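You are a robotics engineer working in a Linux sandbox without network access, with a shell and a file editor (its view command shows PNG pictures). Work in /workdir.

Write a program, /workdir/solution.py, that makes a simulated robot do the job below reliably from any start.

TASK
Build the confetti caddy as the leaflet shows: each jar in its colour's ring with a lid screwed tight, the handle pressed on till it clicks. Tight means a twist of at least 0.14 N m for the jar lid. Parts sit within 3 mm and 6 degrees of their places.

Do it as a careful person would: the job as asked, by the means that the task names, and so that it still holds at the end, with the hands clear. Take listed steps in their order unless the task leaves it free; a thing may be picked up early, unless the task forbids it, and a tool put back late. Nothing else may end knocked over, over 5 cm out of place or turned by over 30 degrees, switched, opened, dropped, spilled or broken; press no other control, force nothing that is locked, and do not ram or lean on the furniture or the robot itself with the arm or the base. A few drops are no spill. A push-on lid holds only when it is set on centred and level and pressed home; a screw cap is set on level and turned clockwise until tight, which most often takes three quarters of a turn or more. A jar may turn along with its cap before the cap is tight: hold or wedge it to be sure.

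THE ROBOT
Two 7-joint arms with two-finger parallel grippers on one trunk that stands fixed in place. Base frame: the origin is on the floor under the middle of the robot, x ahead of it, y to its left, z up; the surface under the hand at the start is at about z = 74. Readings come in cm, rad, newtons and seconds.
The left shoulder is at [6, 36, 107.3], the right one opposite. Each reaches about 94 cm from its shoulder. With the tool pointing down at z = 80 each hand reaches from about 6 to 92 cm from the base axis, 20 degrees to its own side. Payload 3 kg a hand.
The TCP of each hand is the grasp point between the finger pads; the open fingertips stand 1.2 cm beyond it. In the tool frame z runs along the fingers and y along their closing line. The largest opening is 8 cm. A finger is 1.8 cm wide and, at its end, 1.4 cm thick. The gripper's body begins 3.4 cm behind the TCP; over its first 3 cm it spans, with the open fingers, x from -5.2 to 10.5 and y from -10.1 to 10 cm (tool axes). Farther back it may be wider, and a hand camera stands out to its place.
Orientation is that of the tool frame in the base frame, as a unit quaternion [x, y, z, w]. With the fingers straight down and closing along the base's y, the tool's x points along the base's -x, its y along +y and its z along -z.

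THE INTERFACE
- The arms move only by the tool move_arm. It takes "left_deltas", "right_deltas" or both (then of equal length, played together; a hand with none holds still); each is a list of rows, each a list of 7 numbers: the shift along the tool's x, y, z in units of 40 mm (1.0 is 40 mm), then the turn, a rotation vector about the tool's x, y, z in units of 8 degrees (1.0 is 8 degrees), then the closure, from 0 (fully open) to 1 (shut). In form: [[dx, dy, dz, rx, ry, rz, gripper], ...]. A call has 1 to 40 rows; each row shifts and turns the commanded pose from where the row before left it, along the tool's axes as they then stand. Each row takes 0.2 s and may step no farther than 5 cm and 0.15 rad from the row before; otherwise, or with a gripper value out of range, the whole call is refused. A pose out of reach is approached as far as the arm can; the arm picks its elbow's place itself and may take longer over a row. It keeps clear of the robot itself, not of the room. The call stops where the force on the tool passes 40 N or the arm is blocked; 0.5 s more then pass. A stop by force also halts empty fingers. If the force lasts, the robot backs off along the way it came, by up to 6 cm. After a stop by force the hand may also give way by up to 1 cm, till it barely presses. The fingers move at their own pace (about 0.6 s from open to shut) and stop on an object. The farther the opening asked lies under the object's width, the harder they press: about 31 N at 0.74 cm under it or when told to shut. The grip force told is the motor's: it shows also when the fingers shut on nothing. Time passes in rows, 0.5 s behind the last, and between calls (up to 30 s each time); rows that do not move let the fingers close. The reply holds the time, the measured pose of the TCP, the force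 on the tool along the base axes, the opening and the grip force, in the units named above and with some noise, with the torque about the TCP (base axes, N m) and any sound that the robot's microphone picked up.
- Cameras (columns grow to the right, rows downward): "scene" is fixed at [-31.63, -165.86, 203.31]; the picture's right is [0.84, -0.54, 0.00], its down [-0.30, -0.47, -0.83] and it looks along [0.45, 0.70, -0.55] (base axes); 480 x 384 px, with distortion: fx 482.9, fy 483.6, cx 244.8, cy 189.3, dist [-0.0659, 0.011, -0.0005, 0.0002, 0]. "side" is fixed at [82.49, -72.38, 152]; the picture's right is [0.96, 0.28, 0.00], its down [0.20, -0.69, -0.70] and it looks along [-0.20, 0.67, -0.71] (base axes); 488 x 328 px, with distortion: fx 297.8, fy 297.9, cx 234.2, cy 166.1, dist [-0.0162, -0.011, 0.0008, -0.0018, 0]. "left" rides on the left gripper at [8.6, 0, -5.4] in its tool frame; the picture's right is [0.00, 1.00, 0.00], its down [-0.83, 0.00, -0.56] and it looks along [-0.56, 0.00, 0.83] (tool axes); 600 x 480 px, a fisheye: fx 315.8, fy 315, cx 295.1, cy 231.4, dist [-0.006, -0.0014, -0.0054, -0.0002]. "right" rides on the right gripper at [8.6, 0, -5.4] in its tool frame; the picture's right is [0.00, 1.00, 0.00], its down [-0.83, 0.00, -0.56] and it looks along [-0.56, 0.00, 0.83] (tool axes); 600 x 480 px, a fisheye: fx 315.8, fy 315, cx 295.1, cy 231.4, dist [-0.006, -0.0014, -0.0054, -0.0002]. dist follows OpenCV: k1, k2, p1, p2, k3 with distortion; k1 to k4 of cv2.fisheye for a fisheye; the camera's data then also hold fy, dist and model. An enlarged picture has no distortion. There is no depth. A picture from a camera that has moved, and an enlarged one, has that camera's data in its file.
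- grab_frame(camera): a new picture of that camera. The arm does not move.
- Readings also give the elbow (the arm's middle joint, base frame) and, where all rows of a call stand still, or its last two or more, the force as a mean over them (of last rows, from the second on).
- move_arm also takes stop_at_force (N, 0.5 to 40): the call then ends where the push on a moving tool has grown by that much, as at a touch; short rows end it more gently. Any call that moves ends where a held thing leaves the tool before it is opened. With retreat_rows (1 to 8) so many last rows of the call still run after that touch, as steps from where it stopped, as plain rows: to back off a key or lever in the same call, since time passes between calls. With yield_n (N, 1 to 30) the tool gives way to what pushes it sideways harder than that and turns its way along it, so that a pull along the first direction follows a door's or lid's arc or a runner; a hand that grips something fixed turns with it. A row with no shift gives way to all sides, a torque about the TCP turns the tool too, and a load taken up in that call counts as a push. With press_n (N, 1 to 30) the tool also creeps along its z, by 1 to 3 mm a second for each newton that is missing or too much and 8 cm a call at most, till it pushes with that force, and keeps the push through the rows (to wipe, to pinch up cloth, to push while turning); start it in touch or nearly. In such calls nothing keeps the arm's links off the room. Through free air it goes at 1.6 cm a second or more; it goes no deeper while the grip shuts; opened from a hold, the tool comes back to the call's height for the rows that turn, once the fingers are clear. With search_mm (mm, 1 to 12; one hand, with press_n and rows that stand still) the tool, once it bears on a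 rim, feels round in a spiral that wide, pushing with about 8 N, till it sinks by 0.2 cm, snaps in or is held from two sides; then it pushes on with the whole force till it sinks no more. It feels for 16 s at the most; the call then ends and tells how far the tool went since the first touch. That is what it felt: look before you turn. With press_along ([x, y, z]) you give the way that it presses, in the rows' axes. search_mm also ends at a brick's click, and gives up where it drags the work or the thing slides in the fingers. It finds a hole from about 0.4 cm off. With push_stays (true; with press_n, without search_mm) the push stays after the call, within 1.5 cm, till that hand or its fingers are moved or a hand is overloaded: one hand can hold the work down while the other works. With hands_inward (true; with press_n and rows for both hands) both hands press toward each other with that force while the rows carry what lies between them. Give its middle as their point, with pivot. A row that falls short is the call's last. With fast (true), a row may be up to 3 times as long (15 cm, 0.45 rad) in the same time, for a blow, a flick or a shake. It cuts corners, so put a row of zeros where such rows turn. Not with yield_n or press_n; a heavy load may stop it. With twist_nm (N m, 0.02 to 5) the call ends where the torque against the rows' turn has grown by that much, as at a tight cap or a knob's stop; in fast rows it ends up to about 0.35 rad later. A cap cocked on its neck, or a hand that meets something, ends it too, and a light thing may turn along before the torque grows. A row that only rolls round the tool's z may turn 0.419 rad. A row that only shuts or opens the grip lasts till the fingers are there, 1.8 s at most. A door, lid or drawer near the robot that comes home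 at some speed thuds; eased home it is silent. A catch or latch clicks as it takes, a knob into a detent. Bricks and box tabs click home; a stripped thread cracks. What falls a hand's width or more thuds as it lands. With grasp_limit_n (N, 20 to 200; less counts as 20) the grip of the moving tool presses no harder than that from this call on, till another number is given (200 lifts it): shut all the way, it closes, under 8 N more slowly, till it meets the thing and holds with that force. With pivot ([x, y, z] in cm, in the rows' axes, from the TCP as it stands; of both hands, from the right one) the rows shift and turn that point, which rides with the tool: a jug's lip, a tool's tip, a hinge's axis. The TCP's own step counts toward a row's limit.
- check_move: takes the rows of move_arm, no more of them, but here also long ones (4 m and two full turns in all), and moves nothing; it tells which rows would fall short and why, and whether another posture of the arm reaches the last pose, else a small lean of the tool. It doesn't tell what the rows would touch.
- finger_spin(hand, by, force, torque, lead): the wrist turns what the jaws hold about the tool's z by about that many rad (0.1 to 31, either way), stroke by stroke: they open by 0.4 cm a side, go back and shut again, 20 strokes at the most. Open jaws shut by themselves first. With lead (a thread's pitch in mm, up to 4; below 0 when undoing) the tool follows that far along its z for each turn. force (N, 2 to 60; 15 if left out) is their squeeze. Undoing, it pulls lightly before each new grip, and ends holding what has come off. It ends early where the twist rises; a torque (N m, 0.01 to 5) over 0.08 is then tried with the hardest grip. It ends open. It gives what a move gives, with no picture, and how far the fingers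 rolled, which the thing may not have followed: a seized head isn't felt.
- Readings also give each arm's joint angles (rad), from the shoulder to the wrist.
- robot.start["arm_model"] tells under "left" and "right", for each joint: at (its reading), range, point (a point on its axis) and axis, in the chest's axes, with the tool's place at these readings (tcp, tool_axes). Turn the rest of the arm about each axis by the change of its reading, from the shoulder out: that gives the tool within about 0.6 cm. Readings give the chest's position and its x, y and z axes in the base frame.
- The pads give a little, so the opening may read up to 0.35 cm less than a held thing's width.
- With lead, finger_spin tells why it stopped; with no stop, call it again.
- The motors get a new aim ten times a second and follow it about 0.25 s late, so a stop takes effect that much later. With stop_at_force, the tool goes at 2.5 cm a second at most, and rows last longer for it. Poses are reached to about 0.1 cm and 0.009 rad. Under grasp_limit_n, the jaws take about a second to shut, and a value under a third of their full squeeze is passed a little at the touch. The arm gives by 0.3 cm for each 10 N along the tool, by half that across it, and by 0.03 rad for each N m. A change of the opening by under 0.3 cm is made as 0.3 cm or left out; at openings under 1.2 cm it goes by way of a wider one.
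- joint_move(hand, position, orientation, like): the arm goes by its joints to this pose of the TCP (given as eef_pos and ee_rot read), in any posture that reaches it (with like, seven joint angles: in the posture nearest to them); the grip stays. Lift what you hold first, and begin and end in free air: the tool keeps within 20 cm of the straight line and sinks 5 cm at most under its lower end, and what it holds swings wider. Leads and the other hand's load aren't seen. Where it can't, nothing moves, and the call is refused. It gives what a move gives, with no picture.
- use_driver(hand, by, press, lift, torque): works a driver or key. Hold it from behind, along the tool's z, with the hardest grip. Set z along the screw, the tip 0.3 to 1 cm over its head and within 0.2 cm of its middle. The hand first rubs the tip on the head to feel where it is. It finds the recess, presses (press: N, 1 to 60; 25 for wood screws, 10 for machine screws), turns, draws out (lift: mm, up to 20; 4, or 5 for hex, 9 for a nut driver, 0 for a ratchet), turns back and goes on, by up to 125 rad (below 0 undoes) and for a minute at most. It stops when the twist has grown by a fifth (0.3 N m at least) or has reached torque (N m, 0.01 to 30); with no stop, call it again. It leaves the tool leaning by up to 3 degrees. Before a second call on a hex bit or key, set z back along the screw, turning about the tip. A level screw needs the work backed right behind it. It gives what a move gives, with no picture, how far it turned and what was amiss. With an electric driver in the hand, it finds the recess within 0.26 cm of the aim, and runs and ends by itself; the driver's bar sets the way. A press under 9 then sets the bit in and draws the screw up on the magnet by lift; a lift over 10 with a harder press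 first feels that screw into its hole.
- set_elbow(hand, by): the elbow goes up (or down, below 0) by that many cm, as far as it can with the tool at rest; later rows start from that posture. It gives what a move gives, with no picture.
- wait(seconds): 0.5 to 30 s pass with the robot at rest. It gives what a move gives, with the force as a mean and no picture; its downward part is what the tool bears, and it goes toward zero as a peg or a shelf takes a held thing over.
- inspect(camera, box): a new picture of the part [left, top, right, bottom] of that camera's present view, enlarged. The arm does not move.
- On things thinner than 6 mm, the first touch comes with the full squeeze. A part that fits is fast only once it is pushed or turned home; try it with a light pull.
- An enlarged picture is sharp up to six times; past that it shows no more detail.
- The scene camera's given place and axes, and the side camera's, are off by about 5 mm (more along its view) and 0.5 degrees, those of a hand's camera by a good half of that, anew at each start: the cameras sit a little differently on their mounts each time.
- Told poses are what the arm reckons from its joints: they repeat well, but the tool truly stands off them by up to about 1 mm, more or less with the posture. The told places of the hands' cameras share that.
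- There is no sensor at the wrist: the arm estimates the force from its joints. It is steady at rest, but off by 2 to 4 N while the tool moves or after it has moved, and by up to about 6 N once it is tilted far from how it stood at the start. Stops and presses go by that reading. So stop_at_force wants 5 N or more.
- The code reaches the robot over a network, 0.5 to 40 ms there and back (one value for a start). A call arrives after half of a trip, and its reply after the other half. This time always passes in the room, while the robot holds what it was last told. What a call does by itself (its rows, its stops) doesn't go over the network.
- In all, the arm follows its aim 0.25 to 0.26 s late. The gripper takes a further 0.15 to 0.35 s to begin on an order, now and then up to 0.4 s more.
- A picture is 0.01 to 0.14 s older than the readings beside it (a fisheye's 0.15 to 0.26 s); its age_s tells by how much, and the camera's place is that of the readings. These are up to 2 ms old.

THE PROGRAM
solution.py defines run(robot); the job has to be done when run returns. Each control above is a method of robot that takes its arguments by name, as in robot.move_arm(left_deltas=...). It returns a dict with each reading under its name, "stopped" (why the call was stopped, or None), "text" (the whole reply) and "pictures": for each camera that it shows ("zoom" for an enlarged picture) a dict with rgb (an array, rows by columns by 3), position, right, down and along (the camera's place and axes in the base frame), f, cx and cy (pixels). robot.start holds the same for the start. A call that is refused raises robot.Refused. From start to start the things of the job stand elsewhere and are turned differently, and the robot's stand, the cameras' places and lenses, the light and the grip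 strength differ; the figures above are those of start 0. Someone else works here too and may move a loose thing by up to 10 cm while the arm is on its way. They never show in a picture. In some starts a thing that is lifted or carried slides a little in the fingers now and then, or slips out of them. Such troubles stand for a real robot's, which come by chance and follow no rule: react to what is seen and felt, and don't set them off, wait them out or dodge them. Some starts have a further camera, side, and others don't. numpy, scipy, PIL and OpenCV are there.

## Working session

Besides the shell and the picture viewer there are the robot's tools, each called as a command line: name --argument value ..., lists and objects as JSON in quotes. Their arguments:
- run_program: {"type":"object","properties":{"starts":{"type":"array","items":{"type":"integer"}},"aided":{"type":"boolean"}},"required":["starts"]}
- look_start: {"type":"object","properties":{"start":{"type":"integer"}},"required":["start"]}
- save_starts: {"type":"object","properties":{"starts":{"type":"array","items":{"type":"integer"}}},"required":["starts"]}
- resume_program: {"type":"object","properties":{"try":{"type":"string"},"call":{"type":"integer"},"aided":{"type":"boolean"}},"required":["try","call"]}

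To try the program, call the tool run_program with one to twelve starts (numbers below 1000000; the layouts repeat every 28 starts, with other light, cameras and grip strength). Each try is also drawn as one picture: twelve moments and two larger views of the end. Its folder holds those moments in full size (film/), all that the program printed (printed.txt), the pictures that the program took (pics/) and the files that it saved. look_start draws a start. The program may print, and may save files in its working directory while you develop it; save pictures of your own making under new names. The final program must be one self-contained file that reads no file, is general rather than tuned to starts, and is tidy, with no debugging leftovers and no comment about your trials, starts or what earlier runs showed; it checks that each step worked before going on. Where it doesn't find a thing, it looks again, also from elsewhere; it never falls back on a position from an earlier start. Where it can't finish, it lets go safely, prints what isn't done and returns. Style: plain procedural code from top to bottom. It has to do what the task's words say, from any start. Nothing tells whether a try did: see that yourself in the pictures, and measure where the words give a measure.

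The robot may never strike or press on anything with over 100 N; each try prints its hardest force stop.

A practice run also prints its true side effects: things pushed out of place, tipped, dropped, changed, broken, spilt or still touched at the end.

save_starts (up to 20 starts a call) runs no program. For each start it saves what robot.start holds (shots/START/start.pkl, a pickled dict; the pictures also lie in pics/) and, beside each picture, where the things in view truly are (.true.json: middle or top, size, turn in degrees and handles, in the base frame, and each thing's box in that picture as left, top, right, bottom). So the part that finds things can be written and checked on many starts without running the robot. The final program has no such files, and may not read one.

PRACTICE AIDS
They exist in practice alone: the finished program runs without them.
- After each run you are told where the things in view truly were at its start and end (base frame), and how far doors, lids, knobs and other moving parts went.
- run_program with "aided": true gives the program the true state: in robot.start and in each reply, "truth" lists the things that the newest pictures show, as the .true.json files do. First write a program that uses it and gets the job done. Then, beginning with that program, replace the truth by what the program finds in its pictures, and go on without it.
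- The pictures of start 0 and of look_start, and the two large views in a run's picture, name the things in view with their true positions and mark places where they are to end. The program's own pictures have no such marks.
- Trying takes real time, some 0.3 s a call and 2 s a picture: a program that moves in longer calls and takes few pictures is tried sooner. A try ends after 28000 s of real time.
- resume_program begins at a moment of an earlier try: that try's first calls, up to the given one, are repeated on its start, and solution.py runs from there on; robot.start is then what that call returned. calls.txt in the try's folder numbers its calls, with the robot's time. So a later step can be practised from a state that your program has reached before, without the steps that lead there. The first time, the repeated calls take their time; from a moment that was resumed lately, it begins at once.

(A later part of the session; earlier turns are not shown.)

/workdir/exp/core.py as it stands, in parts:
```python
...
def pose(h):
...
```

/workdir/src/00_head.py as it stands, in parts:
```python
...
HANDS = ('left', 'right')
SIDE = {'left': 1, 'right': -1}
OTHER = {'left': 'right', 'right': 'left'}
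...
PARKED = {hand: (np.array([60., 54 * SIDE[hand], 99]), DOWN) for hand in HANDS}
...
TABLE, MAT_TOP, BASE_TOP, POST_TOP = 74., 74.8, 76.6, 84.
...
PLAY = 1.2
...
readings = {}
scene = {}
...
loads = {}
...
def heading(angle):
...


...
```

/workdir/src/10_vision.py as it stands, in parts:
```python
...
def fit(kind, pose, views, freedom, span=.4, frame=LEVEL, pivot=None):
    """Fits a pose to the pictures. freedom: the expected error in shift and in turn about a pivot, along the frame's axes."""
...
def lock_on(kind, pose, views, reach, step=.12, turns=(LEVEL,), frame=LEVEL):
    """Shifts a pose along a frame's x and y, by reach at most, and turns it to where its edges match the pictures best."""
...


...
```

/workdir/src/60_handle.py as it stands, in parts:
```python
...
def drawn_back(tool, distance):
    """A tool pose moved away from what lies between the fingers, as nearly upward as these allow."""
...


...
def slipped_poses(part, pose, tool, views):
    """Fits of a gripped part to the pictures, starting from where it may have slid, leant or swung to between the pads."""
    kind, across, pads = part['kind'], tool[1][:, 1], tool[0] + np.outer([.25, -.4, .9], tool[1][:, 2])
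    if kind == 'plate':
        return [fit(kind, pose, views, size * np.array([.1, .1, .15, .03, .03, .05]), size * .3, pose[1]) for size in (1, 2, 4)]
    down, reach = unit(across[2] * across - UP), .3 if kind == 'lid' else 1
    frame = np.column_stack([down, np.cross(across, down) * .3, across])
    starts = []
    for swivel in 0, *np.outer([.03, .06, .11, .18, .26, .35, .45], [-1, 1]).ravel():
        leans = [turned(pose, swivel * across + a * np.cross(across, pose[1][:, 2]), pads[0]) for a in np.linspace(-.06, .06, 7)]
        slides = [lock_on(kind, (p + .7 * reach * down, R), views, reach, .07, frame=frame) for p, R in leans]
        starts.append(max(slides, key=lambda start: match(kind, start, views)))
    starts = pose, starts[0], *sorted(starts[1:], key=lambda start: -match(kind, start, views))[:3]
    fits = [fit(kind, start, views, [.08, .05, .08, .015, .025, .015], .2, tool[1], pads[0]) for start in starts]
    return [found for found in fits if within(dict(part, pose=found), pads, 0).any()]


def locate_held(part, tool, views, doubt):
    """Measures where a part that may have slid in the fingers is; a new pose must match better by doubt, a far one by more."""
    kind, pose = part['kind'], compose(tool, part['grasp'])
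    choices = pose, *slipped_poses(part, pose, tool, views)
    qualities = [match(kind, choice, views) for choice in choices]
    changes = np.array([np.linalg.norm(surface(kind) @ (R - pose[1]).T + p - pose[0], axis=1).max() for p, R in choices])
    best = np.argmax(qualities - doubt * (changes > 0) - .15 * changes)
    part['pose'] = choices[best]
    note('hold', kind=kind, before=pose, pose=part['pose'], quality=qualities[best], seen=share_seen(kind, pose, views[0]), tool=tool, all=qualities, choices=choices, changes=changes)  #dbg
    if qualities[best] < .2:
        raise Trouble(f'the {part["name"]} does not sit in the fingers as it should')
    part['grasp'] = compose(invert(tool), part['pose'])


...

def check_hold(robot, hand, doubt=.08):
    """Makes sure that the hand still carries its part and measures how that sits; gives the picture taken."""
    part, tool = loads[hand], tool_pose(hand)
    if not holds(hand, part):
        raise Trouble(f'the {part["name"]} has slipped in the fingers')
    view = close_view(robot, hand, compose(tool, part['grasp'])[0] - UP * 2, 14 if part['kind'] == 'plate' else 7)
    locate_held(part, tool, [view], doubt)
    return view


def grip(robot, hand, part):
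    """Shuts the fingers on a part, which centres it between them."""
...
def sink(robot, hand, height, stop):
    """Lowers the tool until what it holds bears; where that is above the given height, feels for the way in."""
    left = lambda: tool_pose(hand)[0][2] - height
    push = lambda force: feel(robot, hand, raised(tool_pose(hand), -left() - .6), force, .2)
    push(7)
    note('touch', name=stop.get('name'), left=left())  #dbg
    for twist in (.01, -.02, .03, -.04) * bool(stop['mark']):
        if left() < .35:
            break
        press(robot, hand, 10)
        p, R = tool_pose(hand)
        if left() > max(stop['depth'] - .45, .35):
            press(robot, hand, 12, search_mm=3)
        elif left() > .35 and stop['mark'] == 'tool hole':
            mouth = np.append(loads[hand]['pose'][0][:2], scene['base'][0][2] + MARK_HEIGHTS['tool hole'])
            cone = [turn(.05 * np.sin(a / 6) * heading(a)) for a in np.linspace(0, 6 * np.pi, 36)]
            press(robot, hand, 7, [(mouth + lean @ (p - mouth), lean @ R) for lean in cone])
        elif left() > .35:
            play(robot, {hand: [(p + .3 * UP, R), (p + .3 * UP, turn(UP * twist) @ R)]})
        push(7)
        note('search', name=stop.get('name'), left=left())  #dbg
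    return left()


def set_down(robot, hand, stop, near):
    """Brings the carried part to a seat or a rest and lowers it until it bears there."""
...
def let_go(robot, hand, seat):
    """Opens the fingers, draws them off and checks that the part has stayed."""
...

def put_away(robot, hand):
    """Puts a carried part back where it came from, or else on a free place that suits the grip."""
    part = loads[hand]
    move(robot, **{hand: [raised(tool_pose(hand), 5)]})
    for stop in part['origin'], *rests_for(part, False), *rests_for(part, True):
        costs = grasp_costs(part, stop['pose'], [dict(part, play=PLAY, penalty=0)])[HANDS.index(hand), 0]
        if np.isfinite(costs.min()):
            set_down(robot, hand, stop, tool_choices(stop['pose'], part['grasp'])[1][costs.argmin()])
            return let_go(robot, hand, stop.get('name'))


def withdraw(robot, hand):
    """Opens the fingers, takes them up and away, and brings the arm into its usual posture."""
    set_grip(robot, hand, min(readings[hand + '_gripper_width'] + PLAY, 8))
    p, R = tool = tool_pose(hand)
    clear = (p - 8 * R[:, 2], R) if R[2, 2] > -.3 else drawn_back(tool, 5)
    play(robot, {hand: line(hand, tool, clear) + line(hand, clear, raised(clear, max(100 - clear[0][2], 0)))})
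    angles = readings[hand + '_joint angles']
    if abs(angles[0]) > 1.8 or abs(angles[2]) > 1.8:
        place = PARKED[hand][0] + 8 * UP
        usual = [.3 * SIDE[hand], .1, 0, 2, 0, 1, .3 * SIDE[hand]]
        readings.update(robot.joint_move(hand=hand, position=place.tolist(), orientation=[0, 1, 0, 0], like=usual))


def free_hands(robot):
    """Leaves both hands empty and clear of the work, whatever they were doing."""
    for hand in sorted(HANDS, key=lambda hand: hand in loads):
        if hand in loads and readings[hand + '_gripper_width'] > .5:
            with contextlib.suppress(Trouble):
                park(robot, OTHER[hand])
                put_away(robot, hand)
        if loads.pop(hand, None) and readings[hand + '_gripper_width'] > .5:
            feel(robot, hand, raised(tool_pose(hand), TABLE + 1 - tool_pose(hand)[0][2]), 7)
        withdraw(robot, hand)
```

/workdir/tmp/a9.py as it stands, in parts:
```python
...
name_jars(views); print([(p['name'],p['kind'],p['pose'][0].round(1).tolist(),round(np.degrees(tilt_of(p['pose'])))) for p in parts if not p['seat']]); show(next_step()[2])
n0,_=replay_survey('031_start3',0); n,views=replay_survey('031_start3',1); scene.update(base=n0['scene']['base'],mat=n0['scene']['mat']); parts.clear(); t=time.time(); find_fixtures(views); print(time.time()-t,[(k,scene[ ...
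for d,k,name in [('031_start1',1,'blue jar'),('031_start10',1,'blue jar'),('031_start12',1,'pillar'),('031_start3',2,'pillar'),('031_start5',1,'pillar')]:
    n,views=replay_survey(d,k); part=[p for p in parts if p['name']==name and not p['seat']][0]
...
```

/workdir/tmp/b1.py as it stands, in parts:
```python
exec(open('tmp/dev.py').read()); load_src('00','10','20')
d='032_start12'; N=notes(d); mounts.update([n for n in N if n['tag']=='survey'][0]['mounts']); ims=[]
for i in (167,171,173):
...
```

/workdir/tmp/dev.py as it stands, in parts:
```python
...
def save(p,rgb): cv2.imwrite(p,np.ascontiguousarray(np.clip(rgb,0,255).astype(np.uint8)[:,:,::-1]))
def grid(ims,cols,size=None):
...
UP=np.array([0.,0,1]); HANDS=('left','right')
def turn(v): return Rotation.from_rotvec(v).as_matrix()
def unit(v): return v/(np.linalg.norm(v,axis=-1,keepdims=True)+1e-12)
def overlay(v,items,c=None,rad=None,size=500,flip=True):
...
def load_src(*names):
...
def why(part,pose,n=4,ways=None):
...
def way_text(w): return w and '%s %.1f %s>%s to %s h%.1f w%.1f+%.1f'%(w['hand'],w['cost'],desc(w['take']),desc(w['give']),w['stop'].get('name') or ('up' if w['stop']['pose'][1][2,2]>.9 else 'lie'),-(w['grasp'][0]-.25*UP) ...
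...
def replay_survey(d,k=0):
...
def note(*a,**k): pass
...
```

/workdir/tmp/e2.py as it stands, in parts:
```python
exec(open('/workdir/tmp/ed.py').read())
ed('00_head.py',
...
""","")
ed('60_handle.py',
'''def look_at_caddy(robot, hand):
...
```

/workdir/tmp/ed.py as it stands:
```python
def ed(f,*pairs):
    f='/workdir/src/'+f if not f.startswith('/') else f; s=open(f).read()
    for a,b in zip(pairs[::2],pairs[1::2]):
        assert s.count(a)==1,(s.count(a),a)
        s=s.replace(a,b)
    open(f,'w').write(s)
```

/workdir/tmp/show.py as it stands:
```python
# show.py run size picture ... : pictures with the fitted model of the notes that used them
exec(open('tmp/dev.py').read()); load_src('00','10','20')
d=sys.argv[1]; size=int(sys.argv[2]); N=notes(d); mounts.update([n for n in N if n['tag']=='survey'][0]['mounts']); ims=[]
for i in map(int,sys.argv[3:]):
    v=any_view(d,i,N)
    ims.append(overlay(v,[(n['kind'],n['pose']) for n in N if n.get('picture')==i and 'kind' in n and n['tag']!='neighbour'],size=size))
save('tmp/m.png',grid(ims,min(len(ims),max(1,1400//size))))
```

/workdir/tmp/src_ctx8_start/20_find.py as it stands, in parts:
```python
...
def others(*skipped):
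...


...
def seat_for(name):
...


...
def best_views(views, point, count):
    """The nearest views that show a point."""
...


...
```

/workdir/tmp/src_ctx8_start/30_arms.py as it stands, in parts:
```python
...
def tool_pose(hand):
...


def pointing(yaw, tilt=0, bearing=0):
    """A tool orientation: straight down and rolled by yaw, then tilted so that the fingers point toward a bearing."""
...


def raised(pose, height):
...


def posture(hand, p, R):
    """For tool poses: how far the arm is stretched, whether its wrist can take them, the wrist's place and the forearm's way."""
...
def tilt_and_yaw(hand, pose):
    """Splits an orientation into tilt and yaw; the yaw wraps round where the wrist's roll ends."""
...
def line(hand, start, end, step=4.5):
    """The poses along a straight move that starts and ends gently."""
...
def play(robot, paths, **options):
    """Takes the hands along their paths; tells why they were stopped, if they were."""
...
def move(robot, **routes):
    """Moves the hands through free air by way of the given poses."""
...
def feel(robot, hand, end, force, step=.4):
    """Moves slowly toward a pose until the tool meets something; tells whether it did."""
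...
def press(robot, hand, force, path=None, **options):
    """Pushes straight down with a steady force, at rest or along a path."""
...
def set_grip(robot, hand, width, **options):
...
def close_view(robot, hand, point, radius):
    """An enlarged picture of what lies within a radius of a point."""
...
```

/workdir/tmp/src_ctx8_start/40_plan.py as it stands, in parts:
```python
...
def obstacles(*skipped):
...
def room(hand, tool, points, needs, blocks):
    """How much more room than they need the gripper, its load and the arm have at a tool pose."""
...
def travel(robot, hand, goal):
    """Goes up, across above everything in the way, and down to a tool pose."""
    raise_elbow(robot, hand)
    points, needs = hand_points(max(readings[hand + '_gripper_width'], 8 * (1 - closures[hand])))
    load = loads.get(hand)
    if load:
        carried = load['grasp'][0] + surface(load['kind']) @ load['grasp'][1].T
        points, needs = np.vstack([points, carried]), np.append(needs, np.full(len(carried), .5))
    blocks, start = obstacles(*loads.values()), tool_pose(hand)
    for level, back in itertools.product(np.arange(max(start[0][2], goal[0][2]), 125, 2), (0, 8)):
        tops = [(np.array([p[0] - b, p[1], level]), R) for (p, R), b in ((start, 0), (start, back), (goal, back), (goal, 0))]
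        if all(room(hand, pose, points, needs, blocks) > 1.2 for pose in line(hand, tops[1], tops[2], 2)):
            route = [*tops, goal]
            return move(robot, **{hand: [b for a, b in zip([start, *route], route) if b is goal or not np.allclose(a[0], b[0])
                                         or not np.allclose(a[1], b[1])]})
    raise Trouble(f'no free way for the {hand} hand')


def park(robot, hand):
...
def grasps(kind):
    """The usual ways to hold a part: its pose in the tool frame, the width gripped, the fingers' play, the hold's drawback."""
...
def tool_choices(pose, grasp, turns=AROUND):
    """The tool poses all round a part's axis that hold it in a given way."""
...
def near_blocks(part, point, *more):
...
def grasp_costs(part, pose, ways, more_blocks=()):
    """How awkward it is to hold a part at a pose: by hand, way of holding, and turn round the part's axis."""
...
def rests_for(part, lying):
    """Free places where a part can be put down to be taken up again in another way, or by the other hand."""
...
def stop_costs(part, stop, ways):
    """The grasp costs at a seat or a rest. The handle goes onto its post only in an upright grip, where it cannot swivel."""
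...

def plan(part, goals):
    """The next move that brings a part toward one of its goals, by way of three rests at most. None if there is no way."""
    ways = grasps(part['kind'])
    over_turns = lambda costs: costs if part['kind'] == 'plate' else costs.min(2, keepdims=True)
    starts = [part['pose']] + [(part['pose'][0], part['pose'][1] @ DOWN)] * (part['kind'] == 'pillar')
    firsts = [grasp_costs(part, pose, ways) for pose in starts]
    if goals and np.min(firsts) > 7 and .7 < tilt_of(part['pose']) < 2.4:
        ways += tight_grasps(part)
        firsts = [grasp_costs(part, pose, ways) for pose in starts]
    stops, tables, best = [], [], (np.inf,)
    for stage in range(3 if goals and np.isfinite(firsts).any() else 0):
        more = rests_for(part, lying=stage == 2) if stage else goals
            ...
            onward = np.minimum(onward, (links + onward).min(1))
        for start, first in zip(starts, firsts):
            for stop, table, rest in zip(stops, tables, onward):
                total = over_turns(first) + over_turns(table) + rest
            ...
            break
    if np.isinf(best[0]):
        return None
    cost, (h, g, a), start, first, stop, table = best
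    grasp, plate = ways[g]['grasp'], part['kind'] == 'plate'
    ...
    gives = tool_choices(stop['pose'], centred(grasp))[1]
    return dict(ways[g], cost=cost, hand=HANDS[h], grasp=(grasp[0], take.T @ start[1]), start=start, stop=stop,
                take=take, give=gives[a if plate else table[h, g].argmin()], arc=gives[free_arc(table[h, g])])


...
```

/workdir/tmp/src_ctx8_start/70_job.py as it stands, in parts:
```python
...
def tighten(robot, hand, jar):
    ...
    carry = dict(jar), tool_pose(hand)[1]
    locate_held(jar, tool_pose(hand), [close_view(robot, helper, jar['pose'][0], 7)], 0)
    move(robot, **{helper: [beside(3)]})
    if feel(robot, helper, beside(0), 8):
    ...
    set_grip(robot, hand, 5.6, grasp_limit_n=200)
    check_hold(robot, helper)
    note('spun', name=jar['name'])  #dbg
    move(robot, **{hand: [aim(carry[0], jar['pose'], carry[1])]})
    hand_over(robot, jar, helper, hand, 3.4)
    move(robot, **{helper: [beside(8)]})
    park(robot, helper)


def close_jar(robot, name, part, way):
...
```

```bash
cd /workdir && cat > tmp/b7.py <<'E'
import pickle,numpy as np
np.set_printoptions(precision=2,suppress=True,linewidth=200)
R=[o for o in pickle.load(open('tmp/holds_new.pkl','rb')) if o['truth'] is not None and np.linalg.norm(o['before'][0]-o['truth'])<1.5]
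pick=lambda doubt,k,cap: lambda o:o['choices'][np.argmax(o['newall']-doubt*(o['changes']>0)-k*np.minimum(o['changes'],cap))]
groups={'cj':lambda o:o['kind']=='closed jar' and o['before'][0][2]<94,'jar':lambda o:o['kind']=='jar','pil':lambda o:o['kind']=='pillar','lid':lambda o:o['kind']=='lid','tools':lambda o:o['kind'] in('scoop','pen')}
for name,f in [('before',lambda o:o['before']),('old',lambda o:o['pose'])]+[('%.2f %.2f %.1f'%(d,k,c),pick(d,k,c)) for d in(-.03,.06) for k,c in((.3,.6),(.3,.9),(.4,.5),(.4,.7),(.5,.5))]:
    s=name.ljust(15)
    for g,t in groups.items():
        e=np.array([f(o)[0]-o['truth'] for o in R if t(o)]); e=e-np.median(e,0); n=np.linalg.norm(e,axis=1)
        s+=' |%s %.3f >.3:%d >.5:%d'%(g,np.sqrt((np.minimum(n,.6)**2).mean()),(n>.3).sum(),(n>.5).sum())
    print(s)
f=pick(.03,.4,.6)
for o in R:
    if any(t(o) for t in groups.values()) and np.linalg.norm(f(o)[0]-o['truth'])>.42: print(o['run'],o['call'],o['pic'],o['kind'],np.array(o['newall']),o['changes'],np.array([np.linalg.norm(c[0]-o['truth']) for c in o['choices']]),'old %.2f'%np.linalg.norm(o['pose'][0]-o['truth']))
E
python tmp/b7.py
```

```text
before          |cj 0.231 >.3:17 >.5:5 |jar 0.181 >.3:9 >.5:2 |pil 0.164 >.3:7 >.5:1 |lid 0.155 >.3:0 >.5:0 |tools 0.135 >.3:1 >.5:0
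old             |cj 0.221 >.3:15 >.5:4 |jar 0.172 >.3:7 >.5:1 |pil 0.161 >.3:5 >.5:0 |lid 0.154 >.3:0 >.5:0 |tools 0.145 >.3:1 >.5:0
-0.03 0.30 0.6  |cj 0.188 >.3:7 >.5:2 |jar 0.163 >.3:3 >.5:1 |pil 0.191 >.3:9 >.5:3 |lid 0.176 >.3:2 >.5:0 |tools 0.156 >.3:1 >.5:0
-0.03 0.30 0.9  |cj 0.192 >.3:8 >.5:2 |jar 0.163 >.3:3 >.5:1 |pil 0.178 >.3:7 >.5:1 |lid 0.176 >.3:2 >.5:0 |tools 0.156 >.3:1 >.5:0
-0.03 0.40 0.5  |cj 0.184 >.3:6 >.5:2 |jar 0.167 >.3:5 >.5:1 |pil 0.183 >.3:7 >.5:2 |lid 0.170 >.3:2 >.5:0 |tools 0.156 >.3:1 >.5:0
-0.03 0.40 0.7  |cj 0.191 >.3:9 >.5:2 |jar 0.166 >.3:5 >.5:1 |pil 0.177 >.3:6 >.5:1 |lid 0.170 >.3:2 >.5:0 |tools 0.156 >.3:1 >.5:0
-0.03 0.50 0.5  |cj 0.190 >.3:8 >.5:2 |jar 0.167 >.3:5 >.5:1 |pil 0.174 >.3:5 >.5:1 |lid 0.167 >.3:2 >.5:0 |tools 0.155 >.3:1 >.5:0
0.06 0.30 0.6   |cj 0.197 >.3:8 >.5:2 |jar 0.170 >.3:5 >.5:1 |pil 0.177 >.3:7 >.5:2 |lid 0.161 >.3:2 >.5:0 |tools 0.138 >.3:1 >.5:0
0.06 0.30 0.9   |cj 0.202 >.3:9 >.5:2 |jar 0.170 >.3:5 >.5:1 |pil 0.171 >.3:6 >.5:1 |lid 0.161 >.3:2 >.5:0 |tools 0.138 >.3:1 >.5:0
0.06 0.40 0.5   |cj 0.194 >.3:8 >.5:2 |jar 0.175 >.3:7 >.5:1 |pil 0.177 >.3:7 >.5:2 |lid 0.159 >.3:2 >.5:0 |tools 0.138 >.3:1 >.5:0
0.06 0.40 0.7   |cj 0.200 >.3:10 >.5:2 |jar 0.173 >.3:6 >.5:1 |pil 0.170 >.3:6 >.5:1 |lid 0.159 >.3:2 >.5:0 |tools 0.138 >.3:1 >.5:0
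0.06 0.50 0.5   |cj 0.199 >.3:10 >.5:2 |jar 0.175 >.3:7 >.5:1 |pil 0.170 >.3:5 >.5:1 |lid 0.155 >.3:1 >.5:0 |tools 0.136 >.3:1 >.5:0
030_start4 354 134 closed jar [0.25 0.27] [0.  0.1] [0.85 0.85] old 0.49
030_start8 301 112 closed jar [0.42 0.46 0.56 0.56 0.54] [0.   0.24 1.21 0.79 1.13] [1.24 1.18 2.05 1.88 1.79] old 1.23
032_start10 258 102 jar [-0.01 -0.01  0.32  0.27  0.23] [0.   0.05 2.35 2.45 3.99] [1.04 1.01 0.82 1.01 2.21] old 1.57
032_start9 176 75 pillar [0.24 0.3  0.59 0.66 0.63 0.6 ] [0.   0.11 0.45 0.49 0.61 0.48] [1.08 1.08 1.1  0.95 1.   1.06] old 0.31
```

```bash
cd /workdir && python - <<'E'
import pickle,numpy as np
np.set_printoptions(precision=2,suppress=True,linewidth=200)
for o in pickle.load(open('tmp/holds_new.pkl','rb')):
    if (o['run'],o['call']) in (('032_start9',176),('030_start4',354),('031_start9',59),('032_start16',686)): print(o['run'],o['call'],'before',o['before'][0],o['before'][1][:,2],'old',o['pose'][0],o['pose'][1][:,2],'truth',o['truth'],o['tilt'],'tool',o['tool'][0],o['tool'][1][:,2],o['tool'][1][:,1],[(c[0].round(2).tolist(),c[1][:,2].round(2).tolist()) for c in o['choices'][2:4]],np.array(o['newall']))
E
python tmp/notes.py 032_start9 165 182 | cut -c1-170; python tmp/show.py 032_start9 400 73 74 75
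```

```text
030_start4 354 before [82.07  1.48 85.92] [0.01 0.   1.  ] old [82.45  1.38 86.22] [-0.04  0.01  1.  ] truth [82.4  1.4 86.7] [1] tool [82.04  1.52 91.  ] [ 0.35 -0.1  -0.93] [ 0.27  0.96 -0.  ] [] [0.25 0.27]
031_start9 59 before [59.97  4.35 82.15] [-0.32 -0.95  0.06] old [60.38  5.57 80.45] [-0.31 -0.94  0.17] truth None [] tool [59.08  1.69 82.56] [ 0.02  0.06 -1.  ] [-0.95  0.32  0.  ] [([60.24, 4.57, 81.44], [-0.36, -0.93, 0.06]), ([60.15, 4.4, 80.95], [-0.34, -0.89, 0.31])] [0.17 0.27 0.42 0.77 0.67 0.57]
032_start16 686 before [48.07 -1.95 82.12] [ 1.   -0.01  0.08] old [48.34 -2.04 80.2 ] [ 0.96 -0.01  0.27] truth None [] tool [50.86 -1.98 82.59] [-0.06  0.   -1.  ] [ 0.01  1.   -0.  ] [([48.39, -2.17, 80.46], [0.99, 0.07, 0.08]), ([48.6, -2.11, 79.75], [0.91, 0.04, 0.41])] [0.01 0.04 0.47 0.83 0.85 0.78]
032_start9 176 before [67.21 31.13 83.54] [-0. -0.  1.] old [67.06 31.49 84.24] [ 0.03 -0.07  1.  ] truth [66.9 31.7 84.4] [1] tool [67.21 31.13 84.67] [ 0.  0. -1.] [0.87 0.5  0.  ] [([67.34, 30.85, 83.84], [0.02, 0.0, 1.0]), ([67.28, 31.05, 83.82], [0.04, -0.11, 0.99])] [0.24 0.3  0.59 0.66 0.63 0.6 ]
168 278s neighbour plate q0.89
168 278s neighbour scoop q0.84
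169 278s refit pillar d[ 0.28 -0.35  0.  ] 0.0° q0.48 seen1.00 pic73 err[ 0.26 -0.32 -0.88]
171 280s refit pillar d[ 0.12 -0.14 -0.  ] 0.0° q0.46 seen1.00 pic74 err[ 0.38 -0.47 -0.88]
176 288s hold pillar d[-0.15  0.36  0.7 ] 4.3° q0.79 seen0.72 pic75 err[ 0.16 -0.21 -0.16] [0.24 0.34 0.31 0.79]
178 292s hold pillar d[0. 0. 0.] 0.0° q0.76 seen0.67 pic76 err[ 0.23  0.12 -0.15] [0.76 0.82 0.78 0.77]
179 292s caddy base d[-0.02  0.06 -0.06] 0.0° q0.90 seen0.45 pic77
179 292s mark pin hole d[-0.    0.04 -0.  ] 0.0° q0.98 seen1.00 pic77
181 296s move {'left': [-0.04, -0.03, 0.53]} {'stop_at_force': 7} stopped in row 12 (left hand): the force on the tool changed by as much as was asked; the 
181 296s touch pillar 4 left -0.07
```

View /workdir/tmp/m.png

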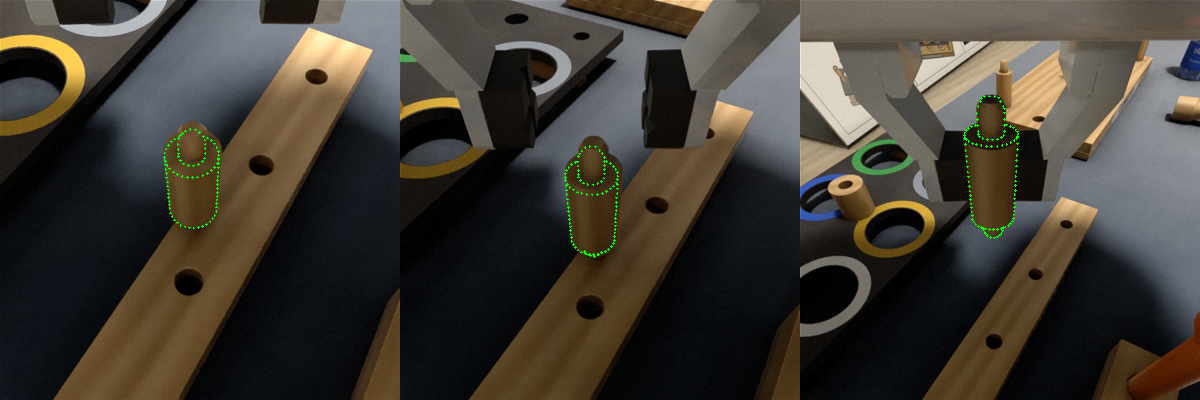

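```bash
cd /workdir && python - <<'E'
exec(open('tmp/ed.py').read())
ed('60_handle.py',
"    down, reach = unit(across[2] * across - UP), .3 if kind == 'lid' else 1\n    frame = np.column_stack([down, np.cross(across, down) * .3, across])",
"    down, reach = unit(across[2] * across - UP), .4 if kind == 'lid' else 1.4",
"lock_on(kind, (p + .7 * reach * down, R), views, reach, .07, frame=frame)","lock_on(kind, (p + .3 * reach * down, R), views, reach, .07, frame=frame)",
"    starts = []\n","    frame, starts = np.column_stack([down, np.cross(across, down) * .5, across]), []\n",
"pads, 0).any()]","pads, .2).any()]",
"- .15 * changes)","- .4 * np.minimum(changes, .6))",
"def check_hold(robot, hand, doubt=.08):","def check_hold(robot, hand, doubt=.06):",
'''    note('touch', name=stop.get('name'), left=left())  #dbg
    for twist in (.01, -.02, .03, -.04) * bool(stop['mark']):
        if left() < .35:
            break
        press(robot, hand, 10)
        p, R = tool_pose(hand)
        if left() > max(stop['depth'] - .45, .35):
''','''    note('touch', name=stop.get('name'), left=left())  #dbg
    first = tool_pose(hand)
    for bearing in np.radians([90, 270, 30, 210, 150, 330]):
        # A jar would swivel in the fingers if it were dragged over its ring, so it hops round the first touch.
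        if stop['mark'] == 'ring' and left() > stop['depth'] - .8:
            move(robot, **{hand: [raised(tool_pose(hand), .5), (first[0] + .5 * UP + .25 * heading(bearing), first[1])]})
            push(6)
            note('search', name=stop.get('name'), left=left())  #dbg
    for twist in (.01, -.02, .03, -.04) * bool(stop['mark']):
        if left() < .35 or stop['mark'] == 'ring' and left() > stop['depth'] - .8:
            break
        press(robot, hand, 10)
        p, R = tool_pose(hand)
        if left() > max(stop['depth'] - .45, .35):
''')
s=open('src/60_handle.py').read()
a=s.index("def put_away")
s=s[:a]+'''def put_away(robot, hand):
    """Puts a carried part back where it came from, or else on a free place that suits the grip."""
    part, tries = loads[hand], 0
    park(robot, OTHER[hand])
    check_hold(robot, hand, -.03)
    for stop in part['origin'], *rests_for(part, False), *rests_for(part, True):
        costs = grasp_costs(part, stop['pose'], [dict(part, play=PLAY, penalty=0)], obstacles(part))[HANDS.index(hand), 0]
        if hand in loads and tries < 2 and np.isfinite(costs.min()):
            tries += 1
            with contextlib.suppress(Trouble):
                set_down(robot, hand, stop, tool_choices(stop['pose'], part['grasp'])[1][costs.argmin()])
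                let_go(robot, hand, stop.get('name'))


def rise(robot, hand):
    """Takes a hand up and away; an arm whose shoulder or wrist has flipped goes back into its usual posture."""
    p, R = tool = tool_pose(hand)
    clear = (p - 8 * R[:, 2], R) if R[2, 2] > -.3 else drawn_back(tool, 5)
    angles = readings[hand + '_joint angles']
    flipped = abs(angles[0]) > 1.8 or abs(angles[2]) > 1.8 or angles[5] < 0
    height = 106 if flipped else 0 if hand in loads else 100
    play(robot, {hand: line(hand, tool, clear) + line(hand, clear, raised(clear, max(height - clear[0][2], 0)))})
    if flipped:
        place, usual = PARKED[hand][0] + 8 * UP, [.3 * SIDE[hand], .1, 0, 2, 0, 1, .3 * SIDE[hand]]
        readings.update(robot.joint_move(hand=hand, position=place.tolist(), orientation=[0, 1, 0, 0], like=usual))


def free_hands(robot):
    """Leaves both hands empty and clear of the work, whatever they were doing."""
    for hand in sorted(HANDS, key=lambda hand: hand in loads):
        if hand in loads and readings[hand + '_gripper_width'] > .5:
            rise(robot, hand)
            with contextlib.suppress(Trouble):
                put_away(robot, hand)
        if loads.pop(hand, None) and readings[hand + '_gripper_width'] > .5:
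            with contextlib.suppress(Trouble):
                lower_anywhere(robot, hand)
        set_grip(robot, hand, min(readings[hand + '_gripper_width'] + PLAY, 8))
        rise(robot, hand)
'''
open('src/60_handle.py','w').write(s)
E
grep -n "grasp_costs\|near_blocks\|tight_grasps\|withdraw" src/*.py tmp/dev.py
```

```text
src/40_plan.py:125:def near_blocks(part, point, *more):
src/40_plan.py:139:def grasp_costs(part, pose, ways, more_blocks=()):
src/40_plan.py:141:    blocks, back = near_blocks(part, pose[0], *more_blocks), backdrop()
src/40_plan.py:156:def tight_grasps(part):
src/40_plan.py:158:    kind, pose, blocks = part['kind'], part['pose'], near_blocks(part, part['pose'][0])
src/40_plan.py:203:    return np.where(slanted[:, None], np.inf, grasp_costs(part, stop['pose'], ways))
src/40_plan.py:211:    firsts = [grasp_costs(part, pose, ways) for pose in starts]
src/40_plan.py:213:        ways += tight_grasps(part)
src/40_plan.py:214:        firsts = [grasp_costs(part, pose, ways) for pose in starts]
src/60_handle.py:230:        costs = grasp_costs(part, stop['pose'], [dict(part, play=PLAY, penalty=0)], obstacles(part))[HANDS.index(hand), 0]
src/70_job.py:101:            cost = lambda pose: grasp_costs(part, pose, ways, caddy).min()
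```

```bash
cd /workdir && python - <<'E'
exec(open('tmp/ed.py').read())
ed('60_handle.py','''    park(robot, OTHER[hand])
    check_hold(robot, hand, -.03)
    for stop in part['origin']''','''    with contextlib.suppress(Trouble):
        check_hold(robot, hand, -.03)
    for stop in part['origin']''','''            with contextlib.suppress(Trouble):
                set_down(robot, hand, stop, tool''','''            with contextlib.suppress(Trouble):
                park(robot, OTHER[hand])
                set_down(robot, hand, stop, tool''','''            with contextlib.suppress(Trouble):
                put_away(robot, hand)
''','''            put_away(robot, hand)
''','''            with contextlib.suppress(Trouble):
                lower_anywhere(robot, hand)
''','''            feel(robot, hand, raised(tool_pose(hand), TABLE + 1 - tool_pose(hand)[0][2]), 7)
''')
ed('40_plan.py','''def near_blocks(part, point, *more):
    blocks = np.vstack([obstacles(part), *more])
''','''def near_blocks(blocks, point):
''','''def grasp_costs(part, pose, ways, more_blocks=()):''','''def grasp_costs(part, pose, ways, blocks):''',
'near_blocks(part, pose[0], *more_blocks)','near_blocks(blocks, pose[0])',
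'def tight_grasps(part):','def tight_grasps(part, blocks):',"near_blocks(part, part['pose'][0])","near_blocks(blocks, part['pose'][0])",
"grasp_costs(part, stop['pose'], ways))","grasp_costs(part, stop['pose'], ways, obstacles(part)))",
'''def plan(part, goals):
    """The next move that brings a part toward one of its goals, by way of three rests at most. None if there is no way."""
    ways = grasps(part['kind'])
''','''def plan(part, goals, daring=0):
    """The next move that brings a part toward one of its goals, by way of three rests at most. None if there is no way.

    Where it is hemmed in, the margins round its neighbours are given up step by step (daring).
    """
    ways, blocks = grasps(part['kind']), obstacles(part) - daring * np.eye(7)[5]
''','''    firsts = [grasp_costs(part, pose, ways) for pose in starts]
    if goals''','''    firsts = [grasp_costs(part, pose, ways, blocks) for pose in starts]
    if goals''','''        ways += tight_grasps(part)
        firsts = [grasp_costs(part, pose, ways) for pose in starts]''','''        ways += tight_grasps(part, blocks)
        firsts = [grasp_costs(part, pose, ways, blocks) for pose in starts]''',
'''    if np.isinf(best[0]):
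        return None
''','''    if np.isinf(best[0]):
        return plan(part, goals, daring + .12) if goals and daring < .3 else None
''','return dict(ways[g], cost=cost,','return dict(ways[g], cost=cost + 50 * daring,',
'''    blocks, start = obstacles(*loads.values()), tool_pose(hand)
    for level, back in itertools.product(np.arange(max(start[0][2], goal[0][2]), 125, 2), (0, 8)):
        tops = [(np.array([p[0] - b, p[1], level]), R) for (p, R), b in ((start, 0), (start, back), (goal, back), (goal, 0))]
        if all(room(hand, pose, points, needs, blocks) > 1.2 for pose in line(hand, tops[1], tops[2], 2)):
''','''    blocks, start = obstacles(*loads.values()), tool_pose(hand)
    a, b = tilt_and_yaw(hand, start), tilt_and_yaw(hand, goal)
    # From one tilt to another the tool passes through upright, or the wrist might flip.
    upright = min(np.linalg.norm(tilt[:3]) for tilt in (a, b, a - b)) > .25
    between = [((start[0] + goal[0]) / 2, pointing((a[3] + b[3]) / 2))] * bool(upright)
    for level, back in itertools.product(np.arange(max(start[0][2], goal[0][2]), 125, 2), (0, 8)):
        across = [(np.array([p[0] - back, p[1], level]), R) for p, R in (start, *between, goal)]
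        if all(room(hand, pose, points, needs, blocks) > 1.2 for ends in itertools.pairwise(across) for pose in line(hand, *ends, 2)):
''','''            route = [*tops, goal]
''','''            route = [raised(start, level - start[0][2]), *across, raised(goal, level - goal[0][2]), goal]
''')
ed('70_job.py',"grasp_costs(part, pose, ways, caddy).min()","grasp_costs(part, pose, ways, np.vstack([obstacles(part), caddy])).min()",
'''    locate_held(jar, tool_pose(hand), [close_view(robot, helper, jar['pose'][0], 7)], 0)
''','''    jar['pose'] = fit(jar['kind'], jar['pose'], [close_view(robot, helper, jar['pose'][0], 7)], [.1, .1, 0, 0, 0, 0], .3, R)
''','    check_hold(robot, helper)\n','    check_hold(robot, helper, .2)\n','''    move(robot, **{helper: [beside(8)]})
    park(robot, helper)
''','''    move(robot, **{helper: [beside(8)]})
    park(robot, helper)
    check_hold(robot, hand, -.03)
''')
E
cat > tmp/a10.py <<'E'
exec(open('tmp/dev.py').read()); load_src('00','10','20','30','40','50','60','70')
for d,k,name in [('032_start12',0,'pillar'),('032_start12',1,'pillar'),('032_start12',2,'pillar'),('032_start12',3,'pillar'),('031_start3',2,'pillar'),('031_start5',1,'pillar')]:
    n,views=replay_survey(d,k); part=sorted([p for p in parts if p['name']==name and not p['seat']],key=lambda p:abs(p['pose'][1][2,2]))[0]
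    if d<'032': near=best_views(views,scene['stand'][0],6); scene['stand']=fit('stand',lock_on('stand',scene['stand'],near,1,.15,turn(np.arange(-8,9)[:,None]*.03*UP)),near,[.2,.2,0,0,0,.03])
    print(d,part['pose'][0]-scene['mat'][0],part['pose'][1][:,2]); t=time.time()
    T=tight_grasps(part,obstacles(part)); why(part,part['pose'],2,T); t=time.time()
    w=plan(part,[seat_for('blue jar' if 'jar' in name else 'pillar 4')]); print('  ',way_text(w),'%.1f s'%(time.time()-t))
E
python tmp/a10.py
```

```text
032_start12 [19.412 -2.382 -0.071] [0.987 0.159 0.009]
   -0.17 right h-1.5 w1.6+1.1 pen 4.9 tilt 12 yaw -1 beyond -0.7 spare -0.17 pt [ 0.9 -2.8  1.2] obst [-3.6  0.5] 74.0
   -0.21 right h-0.3 w1.6+1.5 pen 5.8 tilt 33 yaw 170 beyond -1.0 spare -0.21 pt [-0.9 -3.   1.2] obst [-3.6  0.5] 74.0
   right 34.9 30/-170>29/-90 to lie h0.4 w1.6+1.2 47.6 s
032_start12 [19.322 -2.372 -0.024] [0.987 0.159 0.008]
   -0.15 right h-0.2 w1.6+1.6 pen 5.8 tilt 33 yaw 170 beyond -1.0 spare -0.15 pt [-0.9  3.   1.2] obst [-3.5  0.5] 74.0
   -0.45 left h-1.4 w1.6+1.6 pen 5.9 tilt 39 yaw 169 beyond 0.2 spare -0.45 pt [-5.2  1.6 -5.5] obst [-0.  0.] 76.58943
   right 34.2 30/-170>29/0 to lie h0.4 w1.6+1.2 47.6 s
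032_start12 [19.342 -2.379 -0.024] [0.991 0.132 0.01 ]
   -0.16 right h-0.3 w1.6+1.6 pen 5.9 tilt 33 yaw 167 beyond -1.0 spare -0.16 pt [-0.9  3.   1.2] obst [-3.5  0.5] 74.0
   -0.29 right h-0.7 w1.6+1.6 pen 5.9 tilt 39 yaw 167 beyond -1.0 spare -0.29 pt [-0.9  3.   1.2] obst [-3.5  0.5] 74.0
   right 34.3 30/-172>29/0 to lie h0.4 w1.6+1.2 49.4 s
032_start12 [19.344 -2.333 -0.041] [0.986 0.165 0.012]
   -0.13 right h-1.4 w1.6+1.1 pen 4.8 tilt 11 yaw -1 beyond -0.4 spare -0.13 pt [ 0.9 -2.8  1.2] obst [-3.5  0.5] 74.0
   -0.23 right h-0.7 w1.6+1.5 pen 5.8 tilt 30 yaw 171 beyond -1.0 spare -0.23 pt [-0.9 -3.   1.2] obst [-3.5  0.5] 74.0
   None 62.0 s
031_start3 [-6.763 29.476  0.642] [ 0.958  0.286 -0.026]
   -1.05 left h0.1 w4.8+1.1 pen 4.8 tilt 28 yaw 94 beyond -1.0 spare -1.05 pt [-0.5  1.5 -3.4] obst [-12.6  32.4] 85.16655
   -1.05 left h0.1 w4.8+1.1 pen 5.0 tilt 28 yaw -85 beyond -1.0 spare -1.05 pt [ 0.5 -2.9 -4.8] obst [-12.6  32.4] 85.16655
   None 28.8 s
031_start5 [ 1.448 21.56   0.814] [0.471 0.882 0.01 ]
   -0.21 left h-2.8 w0.8+0.9 pen 4.5 tilt 8 yaw 68 beyond -1.0 spare -0.21 pt [-0.9 -2.2 -0.1] obst [ 5.5 29.4] 76.58205
   -0.38 left h-2.8 w0.8+1.6 pen 5.9 tilt 20 yaw -98 beyond -1.0 spare -0.38 pt [0.9 2.6 1.2] obst [ 5.5 29.4] 76.58205
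   None 31.2 s
```

```bash
cd /workdir && cat > tmp/a11.py <<'E'
exec(open('tmp/dev.py').read()); load_src('00','10','20','30','40','50','60','70')
for d,k,name in [('031_start5',1,'pillar'),('031_start3',2,'pillar')]:
    n,views=replay_survey(d,k); part=sorted([p for p in parts if p['name']==name and not p['seat']],key=lambda p:abs(p['pose'][1][2,2]))[0]
    near=best_views(views,scene['stand'][0],6); scene['stand']=fit('stand',lock_on('stand',scene['stand'],near,1,.15,turn(np.arange(-8,9)[:,None]*.03*UP)),near,[.2,.2,0,0,0,.03])
    for daring in .17,.34:
        B=obstacles(part)-daring*np.eye(7)[5]; t=time.time()
        T=tight_grasps(part,B); print(d,daring,'%.1f s'%(time.time()-t))
        c=grasp_costs(part,part['pose'],T,B); print('  first',c.min((0,2)))
        R=rests_for(part,True); print('  rests',np.min([stop_costs(part,r,T).min((0,2)) for r in R],0))
    save('tmp/m%s.png'%d[-1],grid([overlay(v,[('pillar',part['pose'])],part['pose'][0],9,400) for v in best_views(views,part['pose'][0],3)],3))
    for o in others(part):
        if not o['seat'] and np.linalg.norm(o['pose'][0]-part['pose'][0])<14:
            B=obstacles(part,o); T=grasps('pillar')+tight_grasps(part,B); print('  without',o['name'],grasp_costs(part,part['pose'],T,B).min())
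save('tmp/m.png',np.vstack([cv2.imread('tmp/m%s.png'%i)[:,:,::-1] for i in '53']))
E
python tmp/a11.py
```

```text
031_start5 0.17 7.3 s
  first [inf inf inf inf inf inf inf inf]
  rests [5.458   inf   inf   inf   inf   inf 5.352 6.234]
031_start5 0.34 7.5 s
  first [inf inf inf inf inf inf inf inf]
  rests [  inf 5.525   inf   inf   inf   inf 5.376 6.201]
  without plate 1.0055047897233025
031_start3 0.17 6.9 s
  first [inf inf inf inf inf inf inf inf]
  rests [  inf 5.98    inf 5.037   inf   inf 5.373 5.761]
031_start3 0.34 6.8 s
  first [inf inf inf inf inf inf inf inf]
  rests [  inf 5.803   inf 4.883   inf   inf 5.181 5.688]
  without scoop inf
  without pen inf
  without handle inf
```

View /workdir/tmp/m.png

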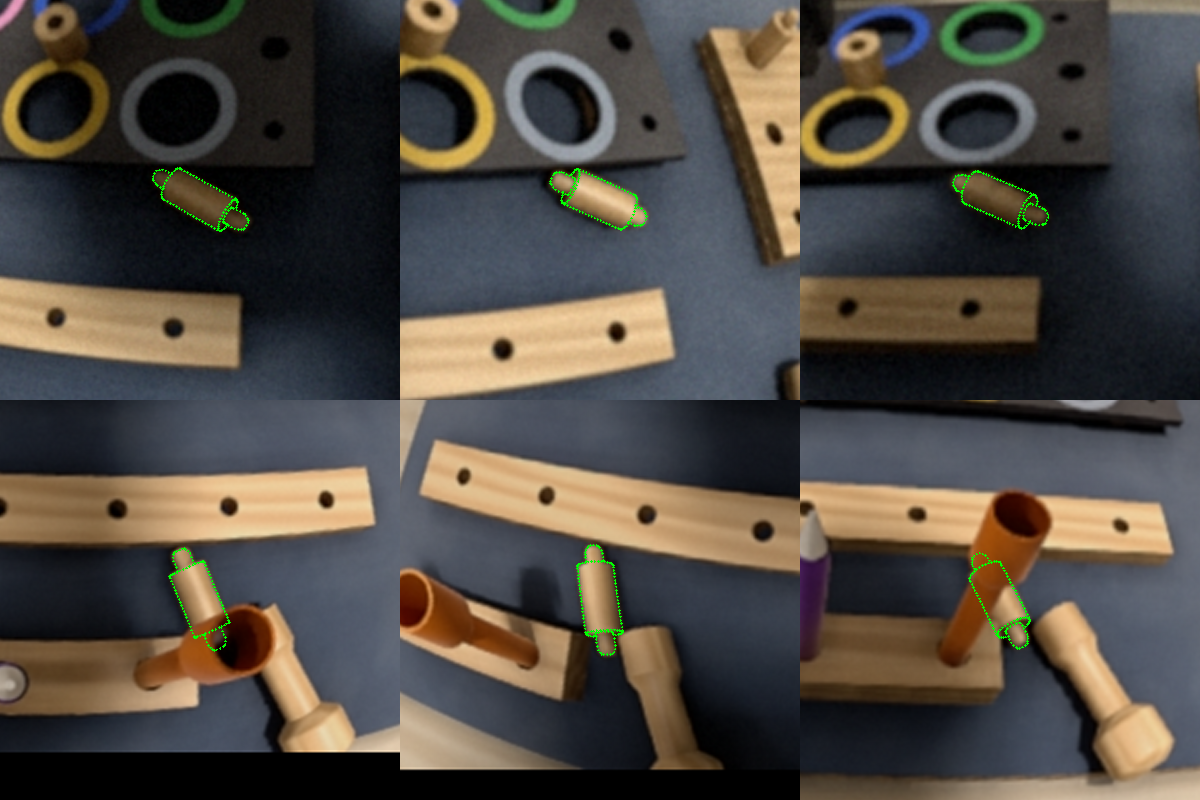

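```bash
cd /workdir && ls -t exp tmp | head -40; for f in $(grep -l "state" exp/*.py tmp/r*.py 2>/dev/null | head -3); do echo "== $f"; head -40 $f; done; ls runs/031_start5 | head -30; sed -n 130,142p runs/031_start5/calls.txt | cut -c1-150
```

```text
tmp:
m.png
m3.png
m5.png
a11.py
a10.py
b7.py
b6.py
b5.py
holds_new.pkl
b3.py
b4.py
holds.pkl
b2.py
searches.py
b1.py
m1.png
dev.py
src_ctx8_start
a9.py
e2.py
a8.py
slips.py
a7.py
a6.py
a5.py
a4.py
t20.py
e1.py
src_before_ctx7
a3.py
a2.py
a1.py
slides.py
show.py
full.py
sum.py
t25.py
t24.py
hsets.pkl
calls.txt
film
film.png
notes.pkl
pics
printed.txt
solution.py
state106.pkl
state125.pkl
state163.pkl
state189.pkl
state215.pkl
state241.pkl
state268.pkl
state47.pkl
state86.pkl
130 216.6 s move_arm
131 216.6 s inspect
132 217.8 s move_arm
133 220.3 s move_arm
134 221.5 s move_arm
135 225.2 s move_arm
136 225.3 s inspect
137 229.8 s move_arm
138 230.9 s move_arm
139 232.1 s move_arm
140 233.0 s move_arm
141 234.5 s move_arm
142 237.7 s move_arm
```

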